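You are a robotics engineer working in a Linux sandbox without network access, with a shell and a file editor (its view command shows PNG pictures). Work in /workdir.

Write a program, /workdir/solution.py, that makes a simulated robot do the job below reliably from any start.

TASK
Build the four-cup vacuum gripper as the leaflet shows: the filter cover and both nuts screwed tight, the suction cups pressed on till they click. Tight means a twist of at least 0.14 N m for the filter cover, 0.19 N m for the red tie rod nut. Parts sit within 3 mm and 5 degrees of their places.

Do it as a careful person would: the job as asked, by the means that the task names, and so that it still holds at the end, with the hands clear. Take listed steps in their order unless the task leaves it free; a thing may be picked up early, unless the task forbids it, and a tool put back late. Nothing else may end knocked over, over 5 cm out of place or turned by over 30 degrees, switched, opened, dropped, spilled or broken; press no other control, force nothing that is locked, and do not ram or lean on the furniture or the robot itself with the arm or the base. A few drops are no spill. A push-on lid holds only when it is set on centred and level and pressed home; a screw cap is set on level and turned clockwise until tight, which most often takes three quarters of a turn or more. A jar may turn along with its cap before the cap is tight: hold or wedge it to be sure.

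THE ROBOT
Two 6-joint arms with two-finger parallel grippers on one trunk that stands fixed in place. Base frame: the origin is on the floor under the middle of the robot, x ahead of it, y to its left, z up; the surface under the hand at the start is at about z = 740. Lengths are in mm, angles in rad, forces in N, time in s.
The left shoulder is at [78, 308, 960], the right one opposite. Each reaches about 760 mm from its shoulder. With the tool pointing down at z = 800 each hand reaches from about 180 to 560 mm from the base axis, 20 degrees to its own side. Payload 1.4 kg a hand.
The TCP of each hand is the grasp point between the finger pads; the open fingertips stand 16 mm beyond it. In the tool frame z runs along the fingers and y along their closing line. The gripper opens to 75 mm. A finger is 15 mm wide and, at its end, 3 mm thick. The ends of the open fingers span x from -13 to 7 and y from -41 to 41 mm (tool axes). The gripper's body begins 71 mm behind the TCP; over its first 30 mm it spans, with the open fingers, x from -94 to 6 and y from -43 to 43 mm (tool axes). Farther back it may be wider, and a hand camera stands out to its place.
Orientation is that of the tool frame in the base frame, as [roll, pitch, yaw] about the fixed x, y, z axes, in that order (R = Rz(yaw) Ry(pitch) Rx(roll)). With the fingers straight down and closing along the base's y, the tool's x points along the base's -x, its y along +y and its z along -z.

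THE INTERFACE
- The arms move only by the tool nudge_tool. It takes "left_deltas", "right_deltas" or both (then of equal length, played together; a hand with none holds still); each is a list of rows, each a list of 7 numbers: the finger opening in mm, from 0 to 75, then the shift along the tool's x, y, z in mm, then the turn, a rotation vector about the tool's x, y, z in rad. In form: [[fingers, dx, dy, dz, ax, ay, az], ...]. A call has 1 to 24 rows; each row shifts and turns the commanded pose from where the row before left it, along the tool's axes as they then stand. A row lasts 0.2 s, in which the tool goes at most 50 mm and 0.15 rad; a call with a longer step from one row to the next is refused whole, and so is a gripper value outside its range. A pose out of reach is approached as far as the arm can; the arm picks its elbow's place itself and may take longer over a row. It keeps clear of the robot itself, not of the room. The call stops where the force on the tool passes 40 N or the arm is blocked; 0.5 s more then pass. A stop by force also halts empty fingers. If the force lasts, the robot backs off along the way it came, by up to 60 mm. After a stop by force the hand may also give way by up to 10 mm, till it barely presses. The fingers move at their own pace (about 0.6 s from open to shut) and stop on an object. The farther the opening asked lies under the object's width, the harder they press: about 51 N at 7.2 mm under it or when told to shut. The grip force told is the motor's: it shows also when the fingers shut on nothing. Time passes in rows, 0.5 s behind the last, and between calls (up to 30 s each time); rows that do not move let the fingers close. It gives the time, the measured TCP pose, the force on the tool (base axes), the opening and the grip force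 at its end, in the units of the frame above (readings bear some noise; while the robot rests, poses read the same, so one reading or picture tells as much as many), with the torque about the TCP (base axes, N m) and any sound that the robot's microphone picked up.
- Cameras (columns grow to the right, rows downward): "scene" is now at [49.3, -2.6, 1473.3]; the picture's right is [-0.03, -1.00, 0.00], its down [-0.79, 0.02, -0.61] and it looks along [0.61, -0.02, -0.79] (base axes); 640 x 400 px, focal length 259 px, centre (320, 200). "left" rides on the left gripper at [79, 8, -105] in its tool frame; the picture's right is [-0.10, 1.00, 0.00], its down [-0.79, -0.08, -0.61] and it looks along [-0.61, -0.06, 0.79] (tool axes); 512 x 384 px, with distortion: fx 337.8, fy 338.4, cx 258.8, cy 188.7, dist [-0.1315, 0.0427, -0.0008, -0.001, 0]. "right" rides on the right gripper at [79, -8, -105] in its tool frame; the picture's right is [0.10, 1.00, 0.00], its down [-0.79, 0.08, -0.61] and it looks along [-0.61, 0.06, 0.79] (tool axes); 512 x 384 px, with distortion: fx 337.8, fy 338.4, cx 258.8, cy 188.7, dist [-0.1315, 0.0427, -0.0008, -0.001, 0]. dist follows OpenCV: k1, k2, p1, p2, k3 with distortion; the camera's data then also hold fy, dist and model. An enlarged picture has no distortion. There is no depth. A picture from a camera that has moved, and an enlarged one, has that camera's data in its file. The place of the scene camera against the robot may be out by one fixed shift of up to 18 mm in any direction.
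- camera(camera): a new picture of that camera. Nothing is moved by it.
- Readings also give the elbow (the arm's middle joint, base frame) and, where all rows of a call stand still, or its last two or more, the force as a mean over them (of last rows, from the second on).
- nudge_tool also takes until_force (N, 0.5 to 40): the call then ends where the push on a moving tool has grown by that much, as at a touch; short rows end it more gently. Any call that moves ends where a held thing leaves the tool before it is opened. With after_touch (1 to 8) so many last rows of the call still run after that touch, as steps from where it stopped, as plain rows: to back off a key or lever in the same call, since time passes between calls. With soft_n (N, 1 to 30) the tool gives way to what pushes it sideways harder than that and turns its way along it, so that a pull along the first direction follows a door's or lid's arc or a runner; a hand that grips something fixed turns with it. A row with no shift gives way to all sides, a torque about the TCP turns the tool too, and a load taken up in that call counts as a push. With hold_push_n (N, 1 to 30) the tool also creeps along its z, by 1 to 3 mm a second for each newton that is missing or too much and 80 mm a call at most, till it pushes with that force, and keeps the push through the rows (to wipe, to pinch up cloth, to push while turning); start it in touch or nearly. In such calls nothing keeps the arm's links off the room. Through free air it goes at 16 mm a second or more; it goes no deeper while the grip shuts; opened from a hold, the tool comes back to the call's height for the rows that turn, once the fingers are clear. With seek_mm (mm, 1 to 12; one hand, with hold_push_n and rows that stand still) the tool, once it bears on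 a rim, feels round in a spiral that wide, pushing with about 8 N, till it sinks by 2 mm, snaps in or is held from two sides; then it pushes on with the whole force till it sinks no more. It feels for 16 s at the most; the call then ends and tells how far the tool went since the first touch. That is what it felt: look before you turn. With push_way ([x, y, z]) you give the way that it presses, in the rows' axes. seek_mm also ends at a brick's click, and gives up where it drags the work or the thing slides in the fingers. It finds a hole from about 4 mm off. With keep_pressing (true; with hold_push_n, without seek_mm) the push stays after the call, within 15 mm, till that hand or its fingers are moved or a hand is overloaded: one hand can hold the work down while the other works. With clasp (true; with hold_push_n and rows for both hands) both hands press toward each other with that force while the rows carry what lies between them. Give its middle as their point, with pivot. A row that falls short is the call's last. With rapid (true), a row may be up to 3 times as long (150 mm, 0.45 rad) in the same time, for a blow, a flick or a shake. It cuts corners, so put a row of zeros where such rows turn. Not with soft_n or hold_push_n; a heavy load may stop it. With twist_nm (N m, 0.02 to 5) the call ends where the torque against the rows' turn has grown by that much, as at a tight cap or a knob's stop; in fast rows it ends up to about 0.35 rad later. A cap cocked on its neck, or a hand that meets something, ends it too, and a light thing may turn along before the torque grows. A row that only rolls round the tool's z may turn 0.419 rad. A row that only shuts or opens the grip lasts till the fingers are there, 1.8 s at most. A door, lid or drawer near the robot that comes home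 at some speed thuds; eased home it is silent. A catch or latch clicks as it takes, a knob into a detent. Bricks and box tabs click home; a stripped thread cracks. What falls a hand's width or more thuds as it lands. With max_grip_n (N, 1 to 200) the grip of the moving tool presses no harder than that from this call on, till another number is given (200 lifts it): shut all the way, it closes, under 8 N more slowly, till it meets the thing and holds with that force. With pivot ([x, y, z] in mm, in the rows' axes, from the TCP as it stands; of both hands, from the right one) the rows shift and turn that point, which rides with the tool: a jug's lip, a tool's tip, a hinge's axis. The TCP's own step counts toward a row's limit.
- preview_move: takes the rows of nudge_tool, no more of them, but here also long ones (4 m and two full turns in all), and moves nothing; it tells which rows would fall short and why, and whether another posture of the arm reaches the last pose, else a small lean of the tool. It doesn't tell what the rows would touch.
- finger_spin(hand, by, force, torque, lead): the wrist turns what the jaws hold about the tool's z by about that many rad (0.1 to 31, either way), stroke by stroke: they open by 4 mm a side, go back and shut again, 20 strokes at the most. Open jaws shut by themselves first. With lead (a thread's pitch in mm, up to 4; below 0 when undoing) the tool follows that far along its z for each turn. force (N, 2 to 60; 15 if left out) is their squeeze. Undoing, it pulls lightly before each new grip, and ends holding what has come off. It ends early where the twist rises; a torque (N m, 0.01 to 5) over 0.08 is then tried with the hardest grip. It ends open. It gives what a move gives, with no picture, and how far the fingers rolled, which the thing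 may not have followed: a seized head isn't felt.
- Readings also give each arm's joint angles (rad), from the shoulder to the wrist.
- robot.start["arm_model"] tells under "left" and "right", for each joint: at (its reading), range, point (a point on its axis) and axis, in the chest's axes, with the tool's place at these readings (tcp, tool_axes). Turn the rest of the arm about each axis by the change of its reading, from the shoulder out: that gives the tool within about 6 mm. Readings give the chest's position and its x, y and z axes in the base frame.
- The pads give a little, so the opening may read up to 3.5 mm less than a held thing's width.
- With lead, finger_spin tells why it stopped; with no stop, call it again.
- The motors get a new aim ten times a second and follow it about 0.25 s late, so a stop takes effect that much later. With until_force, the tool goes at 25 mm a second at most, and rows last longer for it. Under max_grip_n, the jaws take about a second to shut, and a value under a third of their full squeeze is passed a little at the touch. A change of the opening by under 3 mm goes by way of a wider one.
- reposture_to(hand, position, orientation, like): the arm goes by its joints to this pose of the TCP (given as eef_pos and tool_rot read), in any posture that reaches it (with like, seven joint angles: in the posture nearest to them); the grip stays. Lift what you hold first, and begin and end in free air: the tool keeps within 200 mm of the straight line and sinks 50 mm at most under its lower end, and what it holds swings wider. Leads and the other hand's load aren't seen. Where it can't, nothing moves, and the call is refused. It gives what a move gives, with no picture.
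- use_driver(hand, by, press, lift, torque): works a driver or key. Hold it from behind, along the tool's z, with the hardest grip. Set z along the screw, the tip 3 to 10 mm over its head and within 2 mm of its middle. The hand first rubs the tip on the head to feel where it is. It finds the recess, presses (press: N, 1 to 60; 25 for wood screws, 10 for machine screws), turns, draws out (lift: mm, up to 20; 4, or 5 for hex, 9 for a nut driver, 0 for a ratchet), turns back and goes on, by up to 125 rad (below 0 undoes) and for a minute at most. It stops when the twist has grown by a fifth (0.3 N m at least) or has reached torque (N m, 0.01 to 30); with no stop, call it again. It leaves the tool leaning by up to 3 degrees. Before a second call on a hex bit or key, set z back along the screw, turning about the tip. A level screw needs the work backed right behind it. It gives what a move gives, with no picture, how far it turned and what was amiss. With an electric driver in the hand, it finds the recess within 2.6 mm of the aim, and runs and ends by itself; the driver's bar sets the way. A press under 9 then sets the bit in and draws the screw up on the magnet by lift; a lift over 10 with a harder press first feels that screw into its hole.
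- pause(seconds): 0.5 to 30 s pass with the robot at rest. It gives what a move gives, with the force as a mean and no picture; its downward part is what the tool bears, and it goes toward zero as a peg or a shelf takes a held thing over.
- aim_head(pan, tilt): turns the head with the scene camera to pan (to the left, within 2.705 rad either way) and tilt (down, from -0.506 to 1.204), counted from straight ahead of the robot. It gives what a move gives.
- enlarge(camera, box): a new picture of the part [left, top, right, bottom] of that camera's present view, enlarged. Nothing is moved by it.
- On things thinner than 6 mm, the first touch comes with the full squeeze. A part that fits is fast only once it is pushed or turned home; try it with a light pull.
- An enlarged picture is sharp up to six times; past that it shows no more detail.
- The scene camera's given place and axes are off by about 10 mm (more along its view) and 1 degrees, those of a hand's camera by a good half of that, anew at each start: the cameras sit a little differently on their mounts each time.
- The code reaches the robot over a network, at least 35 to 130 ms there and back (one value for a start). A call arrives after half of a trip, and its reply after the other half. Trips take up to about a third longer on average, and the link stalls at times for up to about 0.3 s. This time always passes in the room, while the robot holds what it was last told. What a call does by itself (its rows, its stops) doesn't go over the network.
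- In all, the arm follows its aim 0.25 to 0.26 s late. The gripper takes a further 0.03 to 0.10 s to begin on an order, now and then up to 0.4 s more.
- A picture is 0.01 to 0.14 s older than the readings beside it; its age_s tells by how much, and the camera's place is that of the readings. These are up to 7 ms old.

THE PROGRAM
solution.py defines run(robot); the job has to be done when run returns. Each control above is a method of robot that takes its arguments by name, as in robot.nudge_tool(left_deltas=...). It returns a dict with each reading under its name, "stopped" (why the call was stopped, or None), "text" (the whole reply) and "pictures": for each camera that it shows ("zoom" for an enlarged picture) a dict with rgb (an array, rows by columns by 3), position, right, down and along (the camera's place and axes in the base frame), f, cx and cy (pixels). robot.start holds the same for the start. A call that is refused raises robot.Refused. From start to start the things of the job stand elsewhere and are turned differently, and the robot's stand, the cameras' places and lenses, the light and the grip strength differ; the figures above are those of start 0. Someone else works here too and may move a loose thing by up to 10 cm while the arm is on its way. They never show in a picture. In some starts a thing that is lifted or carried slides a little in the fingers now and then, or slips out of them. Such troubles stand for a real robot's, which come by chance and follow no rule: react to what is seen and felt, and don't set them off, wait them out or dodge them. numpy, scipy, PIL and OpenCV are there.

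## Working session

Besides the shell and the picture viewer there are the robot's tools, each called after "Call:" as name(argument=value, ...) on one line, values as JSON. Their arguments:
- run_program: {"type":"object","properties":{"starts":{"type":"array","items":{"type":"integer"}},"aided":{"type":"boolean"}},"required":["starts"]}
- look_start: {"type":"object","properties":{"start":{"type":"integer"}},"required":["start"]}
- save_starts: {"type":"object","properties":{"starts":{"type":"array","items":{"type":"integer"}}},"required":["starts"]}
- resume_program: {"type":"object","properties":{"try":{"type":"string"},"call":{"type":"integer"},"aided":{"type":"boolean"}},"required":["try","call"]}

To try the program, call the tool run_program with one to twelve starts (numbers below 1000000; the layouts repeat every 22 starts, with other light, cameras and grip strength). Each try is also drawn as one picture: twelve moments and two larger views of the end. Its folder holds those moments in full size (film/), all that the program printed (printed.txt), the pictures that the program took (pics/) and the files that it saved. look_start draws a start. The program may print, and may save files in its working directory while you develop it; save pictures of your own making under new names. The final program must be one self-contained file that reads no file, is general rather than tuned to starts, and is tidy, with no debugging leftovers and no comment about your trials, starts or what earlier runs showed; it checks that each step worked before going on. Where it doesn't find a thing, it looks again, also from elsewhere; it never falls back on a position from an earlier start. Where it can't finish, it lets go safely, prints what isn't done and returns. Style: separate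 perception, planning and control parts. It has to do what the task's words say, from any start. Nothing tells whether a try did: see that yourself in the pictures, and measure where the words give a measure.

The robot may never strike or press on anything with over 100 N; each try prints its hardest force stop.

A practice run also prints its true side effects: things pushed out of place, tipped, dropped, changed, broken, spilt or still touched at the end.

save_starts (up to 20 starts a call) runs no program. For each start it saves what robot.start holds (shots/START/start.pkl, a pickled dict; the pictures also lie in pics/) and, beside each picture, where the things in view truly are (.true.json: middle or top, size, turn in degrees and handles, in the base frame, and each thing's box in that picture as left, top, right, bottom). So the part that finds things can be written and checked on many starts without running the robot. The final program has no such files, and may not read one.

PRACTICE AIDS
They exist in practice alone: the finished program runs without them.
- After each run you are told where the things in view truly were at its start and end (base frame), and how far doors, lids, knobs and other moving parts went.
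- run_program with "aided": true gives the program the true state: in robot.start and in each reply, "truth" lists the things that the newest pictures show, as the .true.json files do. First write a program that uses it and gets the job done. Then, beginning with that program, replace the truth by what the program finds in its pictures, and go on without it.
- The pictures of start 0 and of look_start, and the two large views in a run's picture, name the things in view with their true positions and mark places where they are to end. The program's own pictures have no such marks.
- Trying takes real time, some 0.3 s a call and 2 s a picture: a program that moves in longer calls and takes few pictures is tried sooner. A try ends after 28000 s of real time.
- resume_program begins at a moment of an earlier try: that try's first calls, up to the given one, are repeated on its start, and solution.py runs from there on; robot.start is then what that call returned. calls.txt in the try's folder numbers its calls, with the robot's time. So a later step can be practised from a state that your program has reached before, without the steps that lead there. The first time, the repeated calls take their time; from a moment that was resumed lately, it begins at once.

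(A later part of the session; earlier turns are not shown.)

```bash
cd /workdir && cat src/k_build.py
```

```text
# ======================================================================================
# Control: the steps of the leaflet
# ======================================================================================

ATTEMPTS, MOST_TRIES, MOST_STROKES = 7, 9, 90
SEEN, HIGHEST_SEAT = 0.47, 3.5

# Feeling round for a mouth tilts these parts in the fingers, so it comes after so many plain tries, or never.
PLAIN_TRIES = {CARRIER: 2, KEEPER: 4, SPRING: MOST_TRIES, PLUNGER: MOST_TRIES}


class Builder(Handler):
    """Puts the parts in their places one after the other."""

    def __init__(self, robot):
        super().__init__(robot)
        self.to_do = list(SLOTS)

    def build(self):
        self.persist(self.get_ready)
        checkpoint(self, 'ready')  #dev
        self.persist(self.set_up_flange)
        self.fill_slots()

    def fill_slots(self):
        while self.to_do:
            checkpoint(self, f'before {self.to_do[0].kind.name} {self.to_do[0].at[0]}')  #dev
            self.persist(lambda: self.place(self.to_do[0]))
            if self.to_do[0].kind.torque:
                checkpoint(self, f'screw {self.to_do[0].kind.name}')  #dev
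                self.persist(lambda: self.screw(self.to_do[0]))
            del self.to_do[0]
        checkpoint(self, 'end')  #dev

    def persist(self, step):
        """Does a step; after a setback it frees the hands, looks at the table and does it again in another way."""
        for self.setbacks in range(ATTEMPTS):
            try:
                if self.setbacks:
                    self.free_hands()
                    self.survey()
                return step()
            except Setback as setback:
                say('SETBACK', setback)  #dev
                print(f'Setback: {setback}.')
                self.world.failed_grips += self.grips_in_use
                self.grips_in_use = []
        raise Impasse

    def set_up_flange(self):
        """Stands the flange where the hands can screw on it, after clearing that place."""
        world, world.site = self.world, None
        _, site, in_the_way = min(building_sites(world, self.models), key=lambda site: site[0], default=(None,) * 3)
        if site is None:
            raise Setback('there is no room to build in')
        say('SITE', site.pose.p, round(site.pose.yaw / RAD), [part.kind.name for part in in_the_way])  #dev
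        world.site = site.pose
        for part in in_the_way:
            if part in world.loose:
                self.set_aside(part)
        flange = self.put_down(*self.fetch([world.assembly], lambda planner: planner.seating_goals(site)))
        if norm(flange.pose.p - site.pose.p) > 12:
            raise Setback('the flange does not stand where it should')

    def find_assembly(self, arm, view=None):
        """Brings the pose of the assembly up to date with what a hand's camera sees."""
        assembly, view = self.world.assembly, view or arm.look()
        others = self.world.bodies(assembly) + ([arm.held.body] if arm.load else [])
        fit = sight_assembly(view, assembly, others)
        shot(self, arm, view, [(assembly.shape, fit.motion * assembly.pose)], others, 'assembly')  #dev
        say('assembly', round(fit.support, 2), fit.count, tw(assembly.pose, fit.motion * assembly.pose), versus(assembly.at(fit.motion * assembly.pose)))  #dev
        if fit.support < 0.42:
            raise Setback('the flange is not where it was')
        self.world.replace(assembly, assembly.at(fit.motion * assembly.pose))
        return fit.motion * assembly.pose

    def height_over_seat(self, arm, slot):
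        """How far over its seat a part that has been let go is seen, or None if it is not there."""
        view = arm.look()
        frame = self.find_assembly(arm, view)
        height, support = sight_height(view, self.world, frame, slot)
        seated = Thing(slot.kind, frame * Pose(None, slot.at))  #dev
        shot(self, arm, view, [(seated.shape, seated.pose.shifted(height * UP))], [(self.world.assembly_without(slot).shape, frame)], 'verify')  #dev
        say('VERIFY', slot.kind.name, round(height, 1), round(support, 2), versus(seated))  #dev
        if slot.kind.torque and support > SEEN:
            self.world.fill(slot, max(height, 0.0))
        return height if support > SEEN else None

    def place(self, slot):
        """Fetches a part and joins it to the assembly. Where it is not seen in its place, the fingers feel for it and take it back."""
        world, kind, clear = self.world, slot.kind, max(HOVER, slot.depth - 20)
        if not world.parts(kind):
            self.search(kind)
        arm, grip = self.fetch(world.parts(kind), lambda planner: planner.seating_goals(world.seat(slot), slot.depth))
        for attempt in range(3):
            over = self.insert(arm, slot, grip)
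            left_at, load, width = arm.pose, arm.load, arm.width
            world.fill(slot, max(0.0, over) if kind.torque else 0.0)
            self.let_go(arm, grip.opening, clear)
            height = self.height_over_seat(arm, slot)
            sunk = bool(slot.spring) and height is not None and height < -slot.rim / 2
            if kind.torque or (slot.captive if height is None else height < HIGHEST_SEAT and not sunk):
                return
            arm.descend(left_at.shifted(sunk * (3 - slot.rim - over) * UP), (20, 10, 0))
            arm.grip(0.0, max_grip_n=kind.squeeze)
            say('TAKE BACK', arm.width, width)  #dev
            felt = abs(arm.width - width) < 1.2
            if not felt or attempt and height is None:
                self.let_go(arm, grip.opening, clear)
                if felt or slot.captive:
                    return
                world.vacate(slot)
                raise Setback(f'the {kind.name} has not stayed in its place')
            world.vacate(slot)
            arm.load = load
            arm.move(arm.pose.shifted((slot.depth + (1 + sunk) * slot.rim + 30) * UP), 5, -kind.weight)
            if sunk:
                world.vacate(slot.spring)
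                self.to_do.insert(0, slot.spring)
                raise Setback('a spring has come off')
        raise Setback(f'the {kind.name} does not stay in its place')

    def insert(self, arm, slot, grip):
        """Slides the load into its place, starts it on its thread or presses it on; gives how far it is from its seat.
        After a miss the hand draws well back, looks again and tries where the mouth is now likeliest."""
        kind, misses = slot.kind, []
        join = self.start_thread if kind.torque else self.press_on if kind is CUP else self.slide_in
        self.hover(arm, slot, grip)
        for attempt in range(MOST_TRIES):
            seated = self.line_up(arm, slot, grip)
            aim = seated.shifted(next_offset(misses))
            arm.descend(aim.shifted(slot.depth * UP), [slot.rim + 5] * bool(slot.rim) + [9, 5.5, 2.5])
            say('before', aim.p - seated.p, tw(seated.shifted(slot.depth * UP), arm.pose))  #dev
            misses.append(arm.pose.p - seated.p)
            joined = join(arm, slot, grip, aim, attempt >= PLAIN_TRIES.get(kind, 0))
            early = arm.pose.p[2] - seated.p[2] - slot.depth
            self.check_hold(arm)
            arm.relax()
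            if joined:
                return arm.pose.p[2] - seated.p[2]
            if kind is SPRING:
                shift = self.lower_load(arm, np.clip(0.8 * (early + 0.25), -2.5, 2.5))
                misses = [miss + shift for miss in misses]
            above = seated.shifted((slot.depth + slot.rim + 14) * UP)
            arm.move(arm.pose.shifted((above.p[2] + 16 - arm.pose.p[2]) * UP), 5, -kind.weight)
            if kind.round:
                arm.move(above)
            else:
                self.hover(arm, slot, grip)
        raise Setback(f'the {kind.name} does not go into its place')

    def lower_load(self, arm, amount):
        """Takes a load that has touched early to be so much lower, and thus farther along the camera's line of sight; gives that shift."""
        sight = unit(arm.held.middle - arm.model.camera(arm.q).p)
        shift = amount * sight / max(-sight[2], 0.5)
        arm.load = arm.load.at(arm.pose.inv() * arm.held.pose.shifted(shift))
        return shift

    def hover(self, arm, slot, grip):
        """Brings the load over its place; a bar stays aside, where it does not hide the assembly."""
        height = slot.depth + slot.rim
        if slot.kind.round:
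            self.go(arm, arm.joints(grip.pose.shifted((height + 30) * UP)))
            arm.move(seating_pose(arm.load, slot, self.find_assembly(arm), grip.pose).shifted((height + 14) * UP))
        else:
            asides = [grip.pose.shifted(grip.pose.R @ (50, side, 0) * (1, 1, 0) + (height + 45) * UP) for side in (-55, 55)]
            self.go(arm, max((arm.model.joints(pose) for pose in asides), key=joint_slack))

    def line_up(self, arm, slot, grip):
        """Looks at the assembly and the load, and gives the tool pose that seats it."""
        frame = self.find_assembly(arm)
        recognised = self.inspect(arm)
        seated = seating_pose(arm.load, slot, frame, grip.pose)
        if not recognised or angle_between(seated.axis, grip.pose.axis) > 15 * RAD:
            raise Setback(f'the {slot.kind.name} does not lie in the fingers as it should')
        if not slot.kind.round:
            arm.move(seated.shifted((slot.depth + 25) * UP), 10)
        return seated

    def slide_in(self, arm, slot, grip, seated, may_seek):
        """Lowers the load into the mouth of its place and slides it down."""
        def left_to_go():
            return arm.pose.p[2] - seated.p[2]

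        arm.move(seated.shifted((slot.depth - (8.5 if slot.kind is SPRING else 7)) * UP), 2)
        say('  tap', tw(seated.shifted(slot.depth * UP), arm.pose), arm.read('wrist_force'))  #dev
        if may_seek and left_to_go() > slot.depth - 4.3:
            arm.seek(3.0)
            say('  seek', tw(seated.shifted(slot.depth * UP), arm.pose), arm.read('wrist_force'), first_line(self))  #dev
        if left_to_go() > slot.depth - 4.3:
            return False
        rise = self.planner().rise(arm.hand, seated, grip.opening)
        rise = min(rise, slot.kind.free_fall) if rise > 2 else 0.0
        arm.move(Pose(seated.R, (*arm.pose.p[:2], seated.p[2] + rise)), 6, 0.0 if rise else 1.5)
        if left_to_go() > rise + 2.5:
            arm.press(7.0)
        say('  SHORT', slot.kind.name, round(rise, 1), tw(seated, arm.pose), arm.read('wrist_force'))  #dev
        return left_to_go() < max(rise + HIGHEST_SEAT, slot.kind.free_fall + 2)

    def turning_grips(self, arm, slot):
        world = self.world
        planner = Planner(world, self.models, world.things(world.assembly) + [world.assembly_without(slot)])
        return planner.turning_range(world.seat(slot), arm.hand)

    def start_thread(self, arm, slot, grip, seated, may_seek):
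        """Sets the load on its thread, gives it a first turn and tries with a light pull whether it has taken."""
        arm.move(seated.shifted((slot.depth - 8) * UP), 2)
        say('  tap', tw(seated, arm.pose), arm.read('wrist_force'))  #dev
        if may_seek and arm.pose.p[2] - seated.p[2] > slot.depth - 0.7:
            arm.seek(2.5)
            say('  seek', tw(seated, arm.pose), arm.read('wrist_force'), first_line(self))  #dev
        arm.move(Pose(seated.R, arm.pose.p), push=0.0)
        span = self.planner().free_turn(grip)
        arm.roll(arm.pose.turned_about(rot_z(-span), arm.held.pose.p), 0.08, 4.0)
        say('  turned', round(span / RAD), tw(seated, arm.pose), arm.read('wrist_force'), arm.twist, first_line(self))  #dev
        arm.relax()
        low = arm.pose
        arm.move(low.shifted(7 * UP))
        lifted = arm.pose.p[2] - low.p[2]
        say('  pull', tw(low, arm.pose), arm.read('wrist_force'))  #dev
        arm.move(low, onward=True)
        return lifted < 2.5

    def press_on(self, arm, slot, grip, seated, may_seek):
        """Sets a cup on its stud and, if that has entered it, presses till it clicks; not on if the hand is pushed aslant."""
        snaps = self.rig.snaps
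        arm.move(seated.shifted((slot.depth - 8) * UP), 2)
        say('  tap', tw(seated, arm.pose), arm.read('wrist_force'), first_line(self))  #dev
        if self.rig.snaps == snaps and arm.pose.p[2] - seated.p[2] < slot.depth - 1.2:
            arm.seek(2.5)
            say('  seek', tw(seated, arm.pose), arm.read('wrist_force'), first_line(self))  #dev
            for push in (8, 12, 16):
                if self.rig.snaps == snaps and angle_between(arm.pose.axis, seated.axis) < 2 * RAD and norm(arm.pose.p - seated.p) < 7:
                    arm.press(push)
                    say('  press', push, tw(seated, arm.pose), arm.read('wrist_force'), arm.width, first_line(self))  #dev
        return self.rig.snaps > snaps

    def regrip(self, arm, slot, squeeze):
        """Grips a part on its thread at the start of a stroke; gives its axis point and the angle of the stroke."""
        for _ in range(2):
            run = self.turning_grips(arm, slot)
            if len(run) < 3:
                raise Setback(f'the hand has no room to turn the {slot.kind.name}')
            if norm(arm.pose.twist_to(run[0].pose)[:3]) > 25:
                self.go(arm, arm.joints(run[0].pose.shifted(HOVER * UP)))
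                self.find_assembly(arm)
        arm.roll(run[0].pose, 0.13, 0.0)
        seat = self.world.seat(slot).pose.p
        self.height_over_seat(arm, slot)
        shift = (self.world.seat(slot).pose.p - seat) * (1, 1, 0)
        if norm(arm.pose.p - run[0].pose.p - shift) > 1.5:
            arm.move(run[0].pose.shifted(shift))
        arm.grip(0.0, max_grip_n=squeeze)
        if abs(arm.width - slot.kind.grip[1]) > 4:
            self.let_go(arm, slot.kind.grip[1] + 11)
            raise Setback(f'the fingers missed the {slot.kind.name}')
        return arm.pose(PAD), (len(run) - 1) * DIRECTIONS[1]

    def screw(self, slot):
        """Turns a part down its thread with the hand that has the longer stroke, and tightens it once it resists."""
        arm = max(self.arms.values(), key=lambda arm: len(self.turning_grips(arm, slot)) - 1.5 * arm.parked)
        resists, push, doubts, arm.opening = False, 9.0, 0, slot.kind.grip[1] + 11
        for _ in range(MOST_STROKES):
            axis, span = self.regrip(arm, slot, 45.0 if resists else 15.0)
            start, tight = arm.pose, False
            if resists:
                twist = self.tighten(arm, slot, [start.turned_about(rot_z(-angle), axis) for angle in np.arange(0.07, span, 0.07)], push)
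                resists, tight = twist > 0.12, twist > 1.35 * slot.kind.torque
                push = min(push + 4 * resists, 21.0)
            else:
                resists = arm.roll(start.turned_about(rot_z(-span), axis), 0.1, 2.5, twist_nm=0.1) or arm.twist > 0.12
                say('stroke', round(span / RAD), tw(start, arm.pose), arm.twist, first_line(self))  #dev
            arm.relax()
            arm.grip(slot.kind.grip[1] + 11)
            if tight:
                self.let_go(arm, arm.opening)
                height, doubts = self.height_over_seat(arm, slot), doubts + 1
                if doubts > 2 or height is not None and height < HIGHEST_SEAT - 0.5:
                    self.world.fill(slot)
                    return
        self.let_go(arm, arm.opening)
        raise Setback(f'the {slot.kind.name} does not get tight')

    def tighten(self, arm, slot, poses, push):
        """Turns in small steps, pressing down so that the flange stays put; gives the twist that was reached."""
        arm.press(push)
        twists = []
        for pose in poses:
            arm.play([arm.joints(pose)] * 2, onward=True)
            twists.append(arm.twist)
            if np.mean(twists[-3:]) > slot.kind.torque + 0.11 or np.sum(np.greater(twists, 0.16)) > 5:
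                break
        say('TIGHTEN', push, np.array(twists), tw(poses[len(twists) - 1], arm.pose), first_line(self))  #dev
        return np.mean(twists[-3:])

    def finish(self):
        """Leaves both hands empty and clear, and tells what is not done."""
        def clear_away():
            self.free_hands()
            for arm in self.arms.values():
                self.park(arm)

        try:
            self.persist(clear_away)
        except Impasse:
            print('The hands could not be parked.')
        left = [slot.kind.name for slot in self.to_do]
        print('Not done: ' + ', '.join(left) + '.' if left else 'The vacuum gripper is built.')


def seating_pose(load, slot, frame, near):
    """The tool pose, turned no more than need be from a given one, that has a load in its place."""
    held = near * load.pose
    if slot.kind.round:
        R = turn_onto(held.axis, frame.axis) @ held.R
    else:
        R = max((frame.R, frame.R @ rot_z(math.pi)), key=lambda R: R[:, 0] @ held.R[:, 0])
    return Pose(R, frame(slot.at)) * load.pose.inv()


def next_offset(misses, reach=1.2):
    """The level offset from an estimated place that is best tried next, when those before did not come within reach of it."""
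    grid = np.array([(x, y, 0) for x in np.linspace(-5, 5, 41) for y in np.linspace(-5, 5, 41)])
    belief = (1 + (grid ** 2).sum(1) / 6) ** -3
    for miss in misses:
        belief *= 0.3 + 0.7 * ramp(np.linalg.norm((grid - miss)[:, :2], axis=1), reach - 0.4, reach + 0.4)
    return grid[np.argmax((cdist(grid, grid) < reach) @ belief)]


def run(robot):
    builder = Builder(robot)
    try:
        builder.build()
    except Impasse:
        print('This step has failed too often.')
    builder.finish()
```

```bash
cd /workdir && cat src/i_control.py src/g_world.py
```

```text
# ======================================================================================
# Control: the robot's calls
# ======================================================================================

ROW_SHIFT, ROW_TURN, MOST_ROWS = 45.0, 0.14, 24
HAND_PICTURE, SCENE_PICTURE = vec(512, 384), vec(640, 400)


def picture_pose(picture):
    axes = np.c_[picture['right'], picture['down'], picture['along']]
    return Pose(Rotation.from_matrix(axes).as_matrix(), picture['position'])


class Rig:
    """The robot and its newest readings. If it stands askew at the table, its head shows at the start which way that is."""

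    def __init__(self, robot):
        self.robot, self.reading, self.snaps = robot, robot.start, 0
        pan = float(robot.start['head pan, tilt'][0])
        self.facing = pan if abs(pan) > 0.35 else 0.0

    def call(self, name, **arguments):
        try:
            reply = getattr(self.robot, name)(**arguments)
        except self.robot.Refused as refusal:
            raise Setback(f'the robot refused {name}: {refusal}')
        if 'left_eef_pos' in reply:
            self.reading = reply
        self.snaps += any('heard' in line and ('snap' in line or 'click' in line) for line in reply['text'].splitlines())
        return reply

    def enlarge(self, camera, box):
        return self.call('enlarge', camera=camera, box=[float(edge) for edge in box])['pictures']['zoom']

    def scan_table(self):
        """The table in one picture, stitched from enlargements by the scene camera, and that camera's pose."""
        whole = self.call('camera', camera='scene')['pictures']['scene']
        view = View(whole, picture_pose(whole))
        corners = view.project([rot_z(self.facing) @ (x, y, TABLE_Z + 10) for x in (185, 880) for y in (-780, 780)])
        low, high = np.maximum(corners.min(0), 0), np.minimum(corners.max(0), SCENE_PICTURE)
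        tile = SCENE_PICTURE / 4
        counts = np.ceil((high - low - (20, 15)) / (tile - (20, 15))).astype(int)
        starts = [np.linspace(low[k], high[k] - tile[k], counts[k]).round() for k in range(2)]
        return stitch([self.enlarge('scene', (u, v, u + tile[0], v + tile[1])) for v in starts[1] for u in starts[0]]), view.pose


class Arm:
    """Moves one hand by its true pose, and looks through its camera.

    The joints are soft. `push` is the downward force that the hand is meant to put on what it touches, or
    minus the weight that it carries; the command leads the joints by as much as they give way under it.
    A move counts from where the arm is; one that goes `onward` counts from where the last one was aimed,
    so that whatever a touch has kept the arm from doing is taken back."""

    def __init__(self, rig, hand):
        self.rig, self.hand, self.model = rig, hand, ArmModel(hand)
        self.lens = rig.reading['pictures'][hand]
        self.opening, self.balance, self.load, self.hold = 75.0, np.ones(3), None, None
        self.push, self.aim, self.stirred = 0.0, self.q, False
        self.parking = self.raised(rig.facing + SIDE[hand] * 0.55)

    def read(self, name):
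        return self.rig.reading[f'{self.hand}_{name}']

    @property
    def read_pose(self):
        return Pose(Rotation.from_euler('xyz', self.read('tool_rot')).as_matrix(), self.read('eef_pos'))

    @property
    def q(self):
        pose = self.read_pose
        q = joints_for(self.hand, pose.R, pose.p)
        return np.delete(self.read('joint angles'), 2) if np.isnan(q).any() else q

    @property
    def pose(self):
        return self.model.tool(self.q)

    @property
    def width(self):
        return float(self.read('grip_width'))

    @property
    def twist(self):
        """The torque against a clockwise turn."""
        return float(self.read('ft_torque')[2])

    @property
    def held(self):
        """The load at its place in the base frame."""
        return self.load.at(self.pose * self.load.pose)

    @property
    def parked(self):
        return np.abs(self.q - self.parking).max() < 0.1

    def joints(self, pose):
        q = self.model.joints(pose)
        if np.isnan(q).any():
            raise Setback('a pose is out of reach')
        return q

    def raised(self, swing, reach=290, height=190, lean=0.55):
        """The readings at which the hand is high over the table, in some direction from the shoulder."""
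        return self.joints(Pose(tool_axes(swing, lean), shoulder(self.hand) + reach * heading(swing) + height * UP))

    def send(self, rows, **options):
        """Plays rows till they end or the robot stops; gives the reason for the stop, or None."""
        for first in range(0, len(rows), MOST_ROWS):
            reply = self.rig.call('nudge_tool', **{self.hand + '_deltas': rows[first:first + MOST_ROWS]}, **options)
            if reply['stopped']:
                self.push, self.aim = min(self.push, 0.0), self.q
                return reply['stopped']
        return None

    def grip(self, opening, **options):
        self.opening = opening
        self.send([[float(opening)] + [0.0] * 6], **options)

    def play(self, path, push=None, onward=False, **options):
        """Goes through joint readings, one a row, and on the first rows changes over to a new push."""
        change = 0.0 if push is None else push - self.push
        pushes = self.push + change * np.minimum(1, np.arange(len(path) + 1) / min(len(path), 1 + abs(change) // 3))
        poses = [tool_pose(self.hand, q + giving(self.hand, q, -force * UP))
                 for q, force in zip([self.aim if onward else self.q] + list(path), pushes)]
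        steps = [a.inv() * b for a, b in zip(poses, poses[1:])]
        self.push, self.aim, self.stirred = pushes[-1], path[-1], True
        return self.send([[float(value) for value in (self.opening, *step.p, *rotvec(step.R))] for step in steps], **options)

    def travel(self, corners, pace=1.0):
        """Goes through joint readings in straight lines of the joints."""
        path, last = [], self.q
        for corner in corners:
            for count in itertools.count(1):
                leg = list(np.linspace(last, corner, count + 1))
                poses = [tool_pose(self.hand, q) for q in leg]
                steps = np.array([a.twist_to(b) for a, b in zip(poses, poses[1:])])
                if np.all(np.linalg.norm(steps.reshape(-1, 2, 3), axis=2) <= pace * vec(ROW_SHIFT, ROW_TURN)):
                    break
            path, last = path + leg[1:], corner
        return self.play(path)

    def move(self, goal, step=6.0, push=None, onward=False):
        """Goes to a pose in a straight line, by about so many mm a row, starting and ending gently."""
        start = self.model.tool(self.aim) if onward else self.pose
        twist, change = start.twist_to(goal), 0.0 if push is None else abs(push - self.push)
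        count = math.ceil(max(norm(twist[:3]) / step, norm(twist[3:]) / (step * 0.005), change / 3, 3))
        shares = 0.5 - 0.5 * np.cos(np.r_[1:count + 1, count] * math.pi / count)
        return self.play([self.joints(start.nudged(twist * share)) for share in shares], push, onward)

    def descend(self, goal, heights):
        """Comes down toward a pose by stages; each one corrects what the friction of the joints has left."""
        for stage in [goal.shifted(height * UP) for height in heights]:
            self.move(stage)
            for _ in range(2):
                if norm(self.pose.p - stage.p) > 4.0:
                    say('again', tw(self.pose, stage))  #dev
                    self.move(self.pose.nudged(0.6 * self.pose.twist_to(stage)), 1.5)
            if norm(self.pose.p - stage.p) > 6.0:
                self.move(self.pose.shifted(25 * UP))
                raise Setback('the hand does not get where it should')

    def press(self, push):
        self.move(self.model.tool(self.aim), push=push, onward=True)

    def seek(self, radius, push=5.0):
        """Lets the robot feel round for the mouth that the load rests beside, and push it in."""
        way = [float(value) for value in self.pose.R.T @ -UP]
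        self.send([[float(self.opening)] + [0.0] * 6] * 2, hold_push_n=push, seek_mm=radius, push_way=way)
        force = self.read('wrist_force')[2]
        self.push, self.aim = force if force > 3 else 0.0, self.q

    def roll(self, goal, step, push=None, onward=False, **options):
        """Goes to a pose by turning evenly about the vertical, by about so many rad a row."""
        start = self.model.tool(self.aim) if onward else self.pose
        twist = start.twist_to(goal)
        count = max(2, math.ceil(norm(twist[3:]) / step), math.ceil(norm(twist[:3]) / 4))
        return self.play([self.joints(start.nudged(twist * k / count)) for k in range(1, count + 1)], push, onward, **options)

    def relax(self):
        """Stops pressing on what the hand touches."""
        self.move(self.pose, push=0.0, onward=True)

    def box_around(self, points, least):
        """The part of the camera's plain picture, at least so many pixels wide, that shows some points."""
        local = self.model.camera(self.q).inv()(points)
        flat = local[:, :2] / np.maximum(local[:, 2:], 20)
        square = np.minimum((flat ** 2).sum(1, keepdims=True), 1.2)
        k1, k2 = self.lens['dist'][:2]
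        pixels = flat * (1 + k1 * square + k2 * square ** 2) * self.lens['f'] + (self.lens['cx'], self.lens['cy'])
        size = HAND_PICTURE * np.clip((np.ptp(pixels, axis=0) / HAND_PICTURE).max(), least / HAND_PICTURE[0], 1)
        low = np.clip((pixels.min(0) + pixels.max(0) - size) / 2, 0, HAND_PICTURE - size)
        return (*low, *(low + size))

    def settle(self):
        """Waits till the arm, which trails its command, has come to rest."""
        for _ in range(4 * self.stirred):
            before = self.read_pose
            self.rig.call('pause', seconds=0.5)
            if norm(self.read_pose.p - before.p) < 0.25:
                break
        self.stirred = False

    def look(self, points=None, least=128):
        """A view through the hand's camera, enlarged to the given points if there are any."""
        self.settle()
        box = (0, 0, *HAND_PICTURE) if points is None else self.box_around(points, least)
        screens = [(hand_shape(self.width, 0.7), self.model.mount.inv())]
        return View(self.rig.enlarge(self.hand, box), self.model.camera(self.q), self.balance, screens)


# ======================================================================================
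# Perception: the state of the table
# ======================================================================================

ROUND_KINDS = (FILTER, COVER, SPACER, SPRING, PLUNGER, NUT, CUP)
WIDE_REACHES = (32, 24, 16, 12, 8, 6, 4, 3, 2, 2)
TABLE_POINTS = np.array([(x, y, TABLE_Z) for x in range(280, 700, 15) for y in range(-600, 700, 15)], float)


class Setback(Exception):
    """A step did not work out; it may be tried again."""


class Impasse(Exception):
    """A step has been tried often enough."""


class World:
    """What is known of the table: its top, the leaflet, the boards, the assembly and the loose parts."""

    def __init__(self, facing):
        self.ahead, self.table, self.leaflet, self.scene_pose = Pose(rot_z(facing)), None, None, None
        self.boards, self.loose, self.seen_close, self.filled, self.site = [], [], [], {}, None
        self.assembly, self.carried, self.failed_grips = Thing(FLANGE, Pose(None, TABLE_Z * UP)), False, []

    def things(self, *without):
        standing = self.boards + [self.leaflet] + [self.assembly] * (not self.carried) + self.loose
        return [thing for thing in standing if thing not in without]

    def bodies(self, *without):
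        return bodies_of(self.things(*without))

    def wanted(self, kind):
        return sum(slot.kind is kind and slot not in self.filled for slot in SLOTS)

    def fill(self, slot, height=0.0):
        """Enters a part as being in its place, so far over its seat."""
        self.filled[slot] = height
        self.assembly = self.assembly_without()

    def vacate(self, slot):
        self.filled.pop(slot, None)
        self.assembly = self.assembly_without()

    def assembly_without(self, *slots):
        shape = Shape().join(FLANGE.shape, (0, 0, 0))
        for slot, over in self.filled.items():
            if slot not in slots:
                shape.join(slot.kind.shape, slot.at + over * UP)
        return Thing(FLANGE, self.assembly.pose, shape)

    def seat(self, slot):
        return Thing(slot.kind, self.assembly.pose * Pose(None, slot.at))

    def forget(self, thing):
        self.loose = [other for other in self.loose if other is not thing]

    def remove(self, thing):
        self.forget(thing)
        self.carried = thing is self.assembly

    def add(self, thing):
        if thing.kind is FLANGE:
            self.assembly, self.carried = thing.at(Pose(rot_z(thing.pose.yaw), (*thing.pose.p[:2], TABLE_Z))), False
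            return self.assembly
        self.loose.append(thing)
        self.seen_close.append(thing)
        return thing

    def replace(self, old, new):
        self.remove(old)
        return self.add(new)

    def read(self, picture, pose):
        """Finds everything anew in a picture of the whole table. What a hand has seen from close by is kept,
        and so is what was known before and may only be hidden now."""
        view = View(picture, self.scene_pose or pose)
        view = View(picture, view.pose, table_balance(view, self.ahead(TABLE_POINTS)), [(trunk_shape(), pose.inv())])
        table = self.table or Table(view, self.ahead)
        evidence = Evidence(view, 4, [], table)
        leaflet = self.leaflet or best_match(evidence, Thing(LEAFLET, Pose()), [
            table.frame * Pose(rot_z(yaw * RAD), (450, 0, 0)) for yaw in range(-20, 21, 5)], 120)
        boards = [find_large(evidence, Thing(kind, Pose(None, TABLE_Z * UP)), table.frame.yaw + np.arange(-48, 49, 6) * RAD, 1)
                  for kind in BOARDS]
        if leaflet:
            evidence.paint(leaflet.body)
        assembly = find_large(evidence, self.assembly, self.assembly.pose.yaw + np.arange(-90, 90, 6) * RAD)
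        if None in boards + [assembly, leaflet]:
            raise Setback('the flange, a board or the leaflet is not in view')
        if self.scene_pose is None:
            start = view.pose
            _, view.pose, (*boards, assembly) = max((level_camera(view, boards + [assembly], k) for k in range(4)), key=lambda t: t[0])
            foot = view.on_level(View(picture, start).project(leaflet.pose.p), TABLE_Z)
            self.leaflet = refined(view, leaflet.at(Pose(leaflet.pose.R, foot)))
            self.scene_pose, self.table, self.boards, self.assembly = view.pose, Table(view, self.ahead), boards, assembly
        else:
            self.boards, self.assembly = [refined(view, board) for board in boards], refined(view, assembly)
        former, self.carried = self.loose, False
        self.loose = [thing for thing in former if thing in self.seen_close]
        evidence = Evidence(view, 4, self.bodies(), self.table)
        for kind in (CARRIER, KEEPER):
            bar = self.missing(kind) and find_large(evidence, Thing(kind, Pose(None, (TABLE_Z + 6) * UP)), np.arange(0, 180, 6) * RAD)
            if bar:
                self.loose.append(sight_bar(evidence, bar, self.bodies(), self.boards, 0.5).thing)
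                evidence.paint(self.loose[-1].body)
        self.add_round_parts(view, 0.5)
        for thing in former:
            if self.missing(thing.kind) and all(norm(thing.middle - other.middle) > 15 for other in self.loose):
                self.loose.append(thing)
        return view

    def parts(self, kind):
        return [thing for thing in self.loose if thing.kind is kind]

    def missing(self, kind):
        return self.wanted(kind) - len(self.parts(kind))

    def add_round_parts(self, view, height_error):
        """Enters the likeliest of the parts in a view that are still missing."""
        kinds = [kind for kind in ROUND_KINDS if self.missing(kind)]
        evidence = Evidence(view, 2, self.bodies(), self.table)
        for sighting in find_round_parts(evidence, kinds, self.bodies(), self.boards, height_error):
            if self.missing(sighting.thing.kind):
                self.loose.append(sighting.thing)


def sight_part(view, thing, world):
    """The sighting of a thing in a close view of the place where it should be; a round one may have tipped over."""
    others = world.bodies(thing)
    evidence = Evidence(view, 2 ** max(1, round(math.log2(view.scale(thing.middle) / 0.9))), others)
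    guess = thing.at(evidence.match(*thing.body, 15)[2])
    if thing.kind in (CARRIER, KEEPER):
        return sight_bar(evidence, guess, others, world.boards, 1.5)
    guesses, sight = [guess], unit(guess.middle - view.pose.p)
    if sight[2] > -GRAZING:
        guesses = [guess.at(guess.pose.shifted(along * sight * (1, 1, 0))) for along in (0, -4, 4)]
    elif thing.kind.round:
        other = explain_blob(evidence, view.project(guess.middle), [thing.kind], others, world.boards, 1.0)
        guesses = [moved for each in guesses + ([other.thing] if other else []) for moved in grounded(view, each, world.boards)]
    return max((Sighting(guess, evidence, others, 1.0, (16, 8, 6, 4, 3, 2, 2)) for guess in guesses + [thing]), key=lambda s: s.worth)


def sight_assembly(view, assembly, others):
    """The fit of the assembly to a view; whatever is amiss with the model of the arm becomes part of its pose."""
    near = fit_edges([view], [assembly.body], others, (12, 8, 6, 4, 3, 2, 2), pose_prior((3, 3, 0.8), (0.004, 0.004, 0.02)))
    far = fit_edges([view], [assembly.body], others, (32, 32, 24, 16, 12, 8, 6, 4, 3, 2, 2), pose_prior((8, 8, 0.8), (0.004, 0.004, 0.1)))
    return far if far.support > near.support + 0.03 else near


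def sight_load(view, held, tool, others):
    """The pose of a part that is pinched between the fingers, and the share of its edges that agree. Rings are easily taken
    for one another, so it is sought from several guesses, and from ever wilder ones while it is not seen clearly.
    A spring shows too little of its height and tilt."""
    shift, turn = ((0.8, 0.3, 0.1), vec(0.002, 0.003, 0.002)) if held.kind is SPRING else ((0.8, 0.4, 0.8), vec(0.03, 0.04, 0.01))
    pad, prior = tool(PAD), pose_prior(shift, turn, tool.R)

    def fitted(pose, reaches, prior):
        fit = fit_edges([view], [(held.shape, pose)], others, reaches, prior, pad)
        return fit.motion * pose, fit.support

    def guess(depth=0.0, cant=0.0, tilt=0.0):
        return held.pose.turned_about(rot(tool.R @ (cant, tilt, 0) * RAD), pad).shifted(depth * unit(pad - view.pose.p))

    def better(known, rival):
        return rival if rival[1] > known[1] + 0.05 + 0.1 * (angle_between(rival[0].axis, held.pose.axis) > 6 * RAD) else known

    tries = [fitted(held.pose.shifted(x * tool.R[:, 0]), (8, 6, 4, 3), pose_prior(shift, turn / 4, tool.R))
             for x in (0, -1.2, 1.2, -2.4, 2.4, -3.6, 3.6)]
    pose = max(tries, key=lambda t: t[1] - 0.005 * norm(t[0].p - held.pose.p))[0]
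    best = better(fitted(pose, (4, 3, 2, 2), prior), fitted(held.pose, WIDE_REACHES, 0.2 * prior))
    if best[1] < held.kind.clearness + 0.08 and held.kind is not SPRING:
        guesses = [guess(depth, cant) for depth in range(-12, 13, 6) for cant in (-7, 0, 7)] + [guess(cant=cant) for cant in (-14, 14)]
        guesses += [guess(depth, 0, tilt) for depth in (-6, 6) for tilt in (-12, 12)] + [guess(tilt=tilt) for tilt in range(-28, 29, 8)]
        guesses += [held.pose.shifted(-slip * UP) for slip in (4, 8, 12)]
        pose = max((fitted(pose, WIDE_REACHES[:-2], 0.05 * prior) for pose in guesses), key=lambda t: t[1])[0]
        best = better(best, fitted(pose, (8, 6, 4, 3, 2, 2), 0.2 * prior))
    return best


def sight_height(view, world, frame, slot):
    """How far over its seat a part is seen in the assembly, and the share of its edges that agree with that."""
    seat, prior, tries = frame * Pose(None, slot.at), pose_prior((0.4, 0.4, 1.5), (0.01, 0.01, 0.01)), []
    cases = [(world.assembly_without(slot), np.arange(0, min(slot.depth, 20) + 3, 2.5))]
    if slot.spring:
        cases.append((world.assembly_without(slot, slot.spring), [-slot.rim]))
    for rest, heights in cases:
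        for pose in [seat.shifted(height * UP) for height in heights]:
            fit = fit_edges([view], [(slot.kind.shape, pose)], [(rest.shape, frame)], (6, 4, 3, 2), prior)
            tries.append(((fit.motion * pose).p[2] - seat.p[2], fit.support))
    return max(tries, key=lambda t: t[1])
```

```bash
cd /workdir && cat runs/031_start60/log.txt | cut -c1-220 | head -80; ls runs/031_start60 | head -40
```

```text
[14 6s] SURVEY missing [] TRUE[-45.6   9.1   0. ] tilt0 yaw90.0
[54 94s] calibrated 0 []
[54 94s] SETBACK the left camera does not recognise the table
[67 99s] SURVEY missing [] TRUE[-45.6   9.1  -0. ] tilt0 yaw90.0
[81 113s] SURVEY missing [] TRUE[-45.6   9.1   0. ] tilt0 yaw90.0
[118 199s] calibrated 3 [4.12 2.34 1.13]
[118 199s] SETBACK the left camera does not recognise the table
[131 205s] SURVEY missing [] TRUE[-45.6   9.1  -0. ] tilt0 yaw90.0
[145 222s] SURVEY missing [] TRUE[-45.6   9.1   0. ] tilt0 yaw90.0
[187 314s] calibrated 0 []
[187 314s] SETBACK the left camera does not recognise the table
[200 319s] SURVEY missing [] TRUE[-45.6   9.1  -0. ] tilt0 yaw90.0
[214 334s] SURVEY missing [] TRUE[-45.6   9.1   0. ] tilt0 yaw90.0
[252 420s] calibrated 0 []
[252 420s] SETBACK the left camera does not recognise the table
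[265 424s] SURVEY missing [] TRUE[-45.6   9.1  -0. ] tilt0 yaw90.0
[279 439s] SURVEY missing [] TRUE[-45.6   9.1   0. ] tilt0 yaw90.0
[318 526s] calibrated 3 [2.44 0.74 0.92]
[318 526s] SETBACK the left camera does not recognise the table
[331 531s] SURVEY missing [] TRUE[-45.6   9.1  -0. ] tilt0 yaw90.0
[345 546s] SURVEY missing [] TRUE[-45.6   9.1   0. ] tilt0 yaw90.0
[384 631s] calibrated 2 [3.41 0.78]
[384 631s] SETBACK the left camera does not recognise the table
[397 636s] SURVEY missing [] TRUE[-45.6   9.1  -0. ] tilt0 yaw90.0
[411 652s] SURVEY missing [] TRUE[-45.6   9.1   0. ] tilt0 yaw90.0
[451 740s] calibrated 3 [2.9  0.62 0.92]
[451 740s] SETBACK the left camera does not recognise the table
calls.txt
film
film.png
log.txt
moves.txt
pics
printed.txt
solution.py
v0014_scan.jpg
v0014_scan.pkl
v0067_scan.jpg
v0067_scan.pkl
v0081_scan.jpg
v0081_scan.pkl
v0131_scan.jpg
v0131_scan.pkl
v0145_scan.jpg
v0145_scan.pkl
v0200_scan.jpg
v0200_scan.pkl
v0214_scan.jpg
v0214_scan.pkl
v0265_scan.jpg
v0265_scan.pkl
v0279_scan.jpg
v0279_scan.pkl
v0331_scan.jpg
v0331_scan.pkl
v0345_scan.jpg
v0345_scan.pkl
v0397_scan.jpg
v0397_scan.pkl
v0411_scan.jpg
v0411_scan.pkl
```

View /workdir/runs/031_start60/v0014_scan.jpg

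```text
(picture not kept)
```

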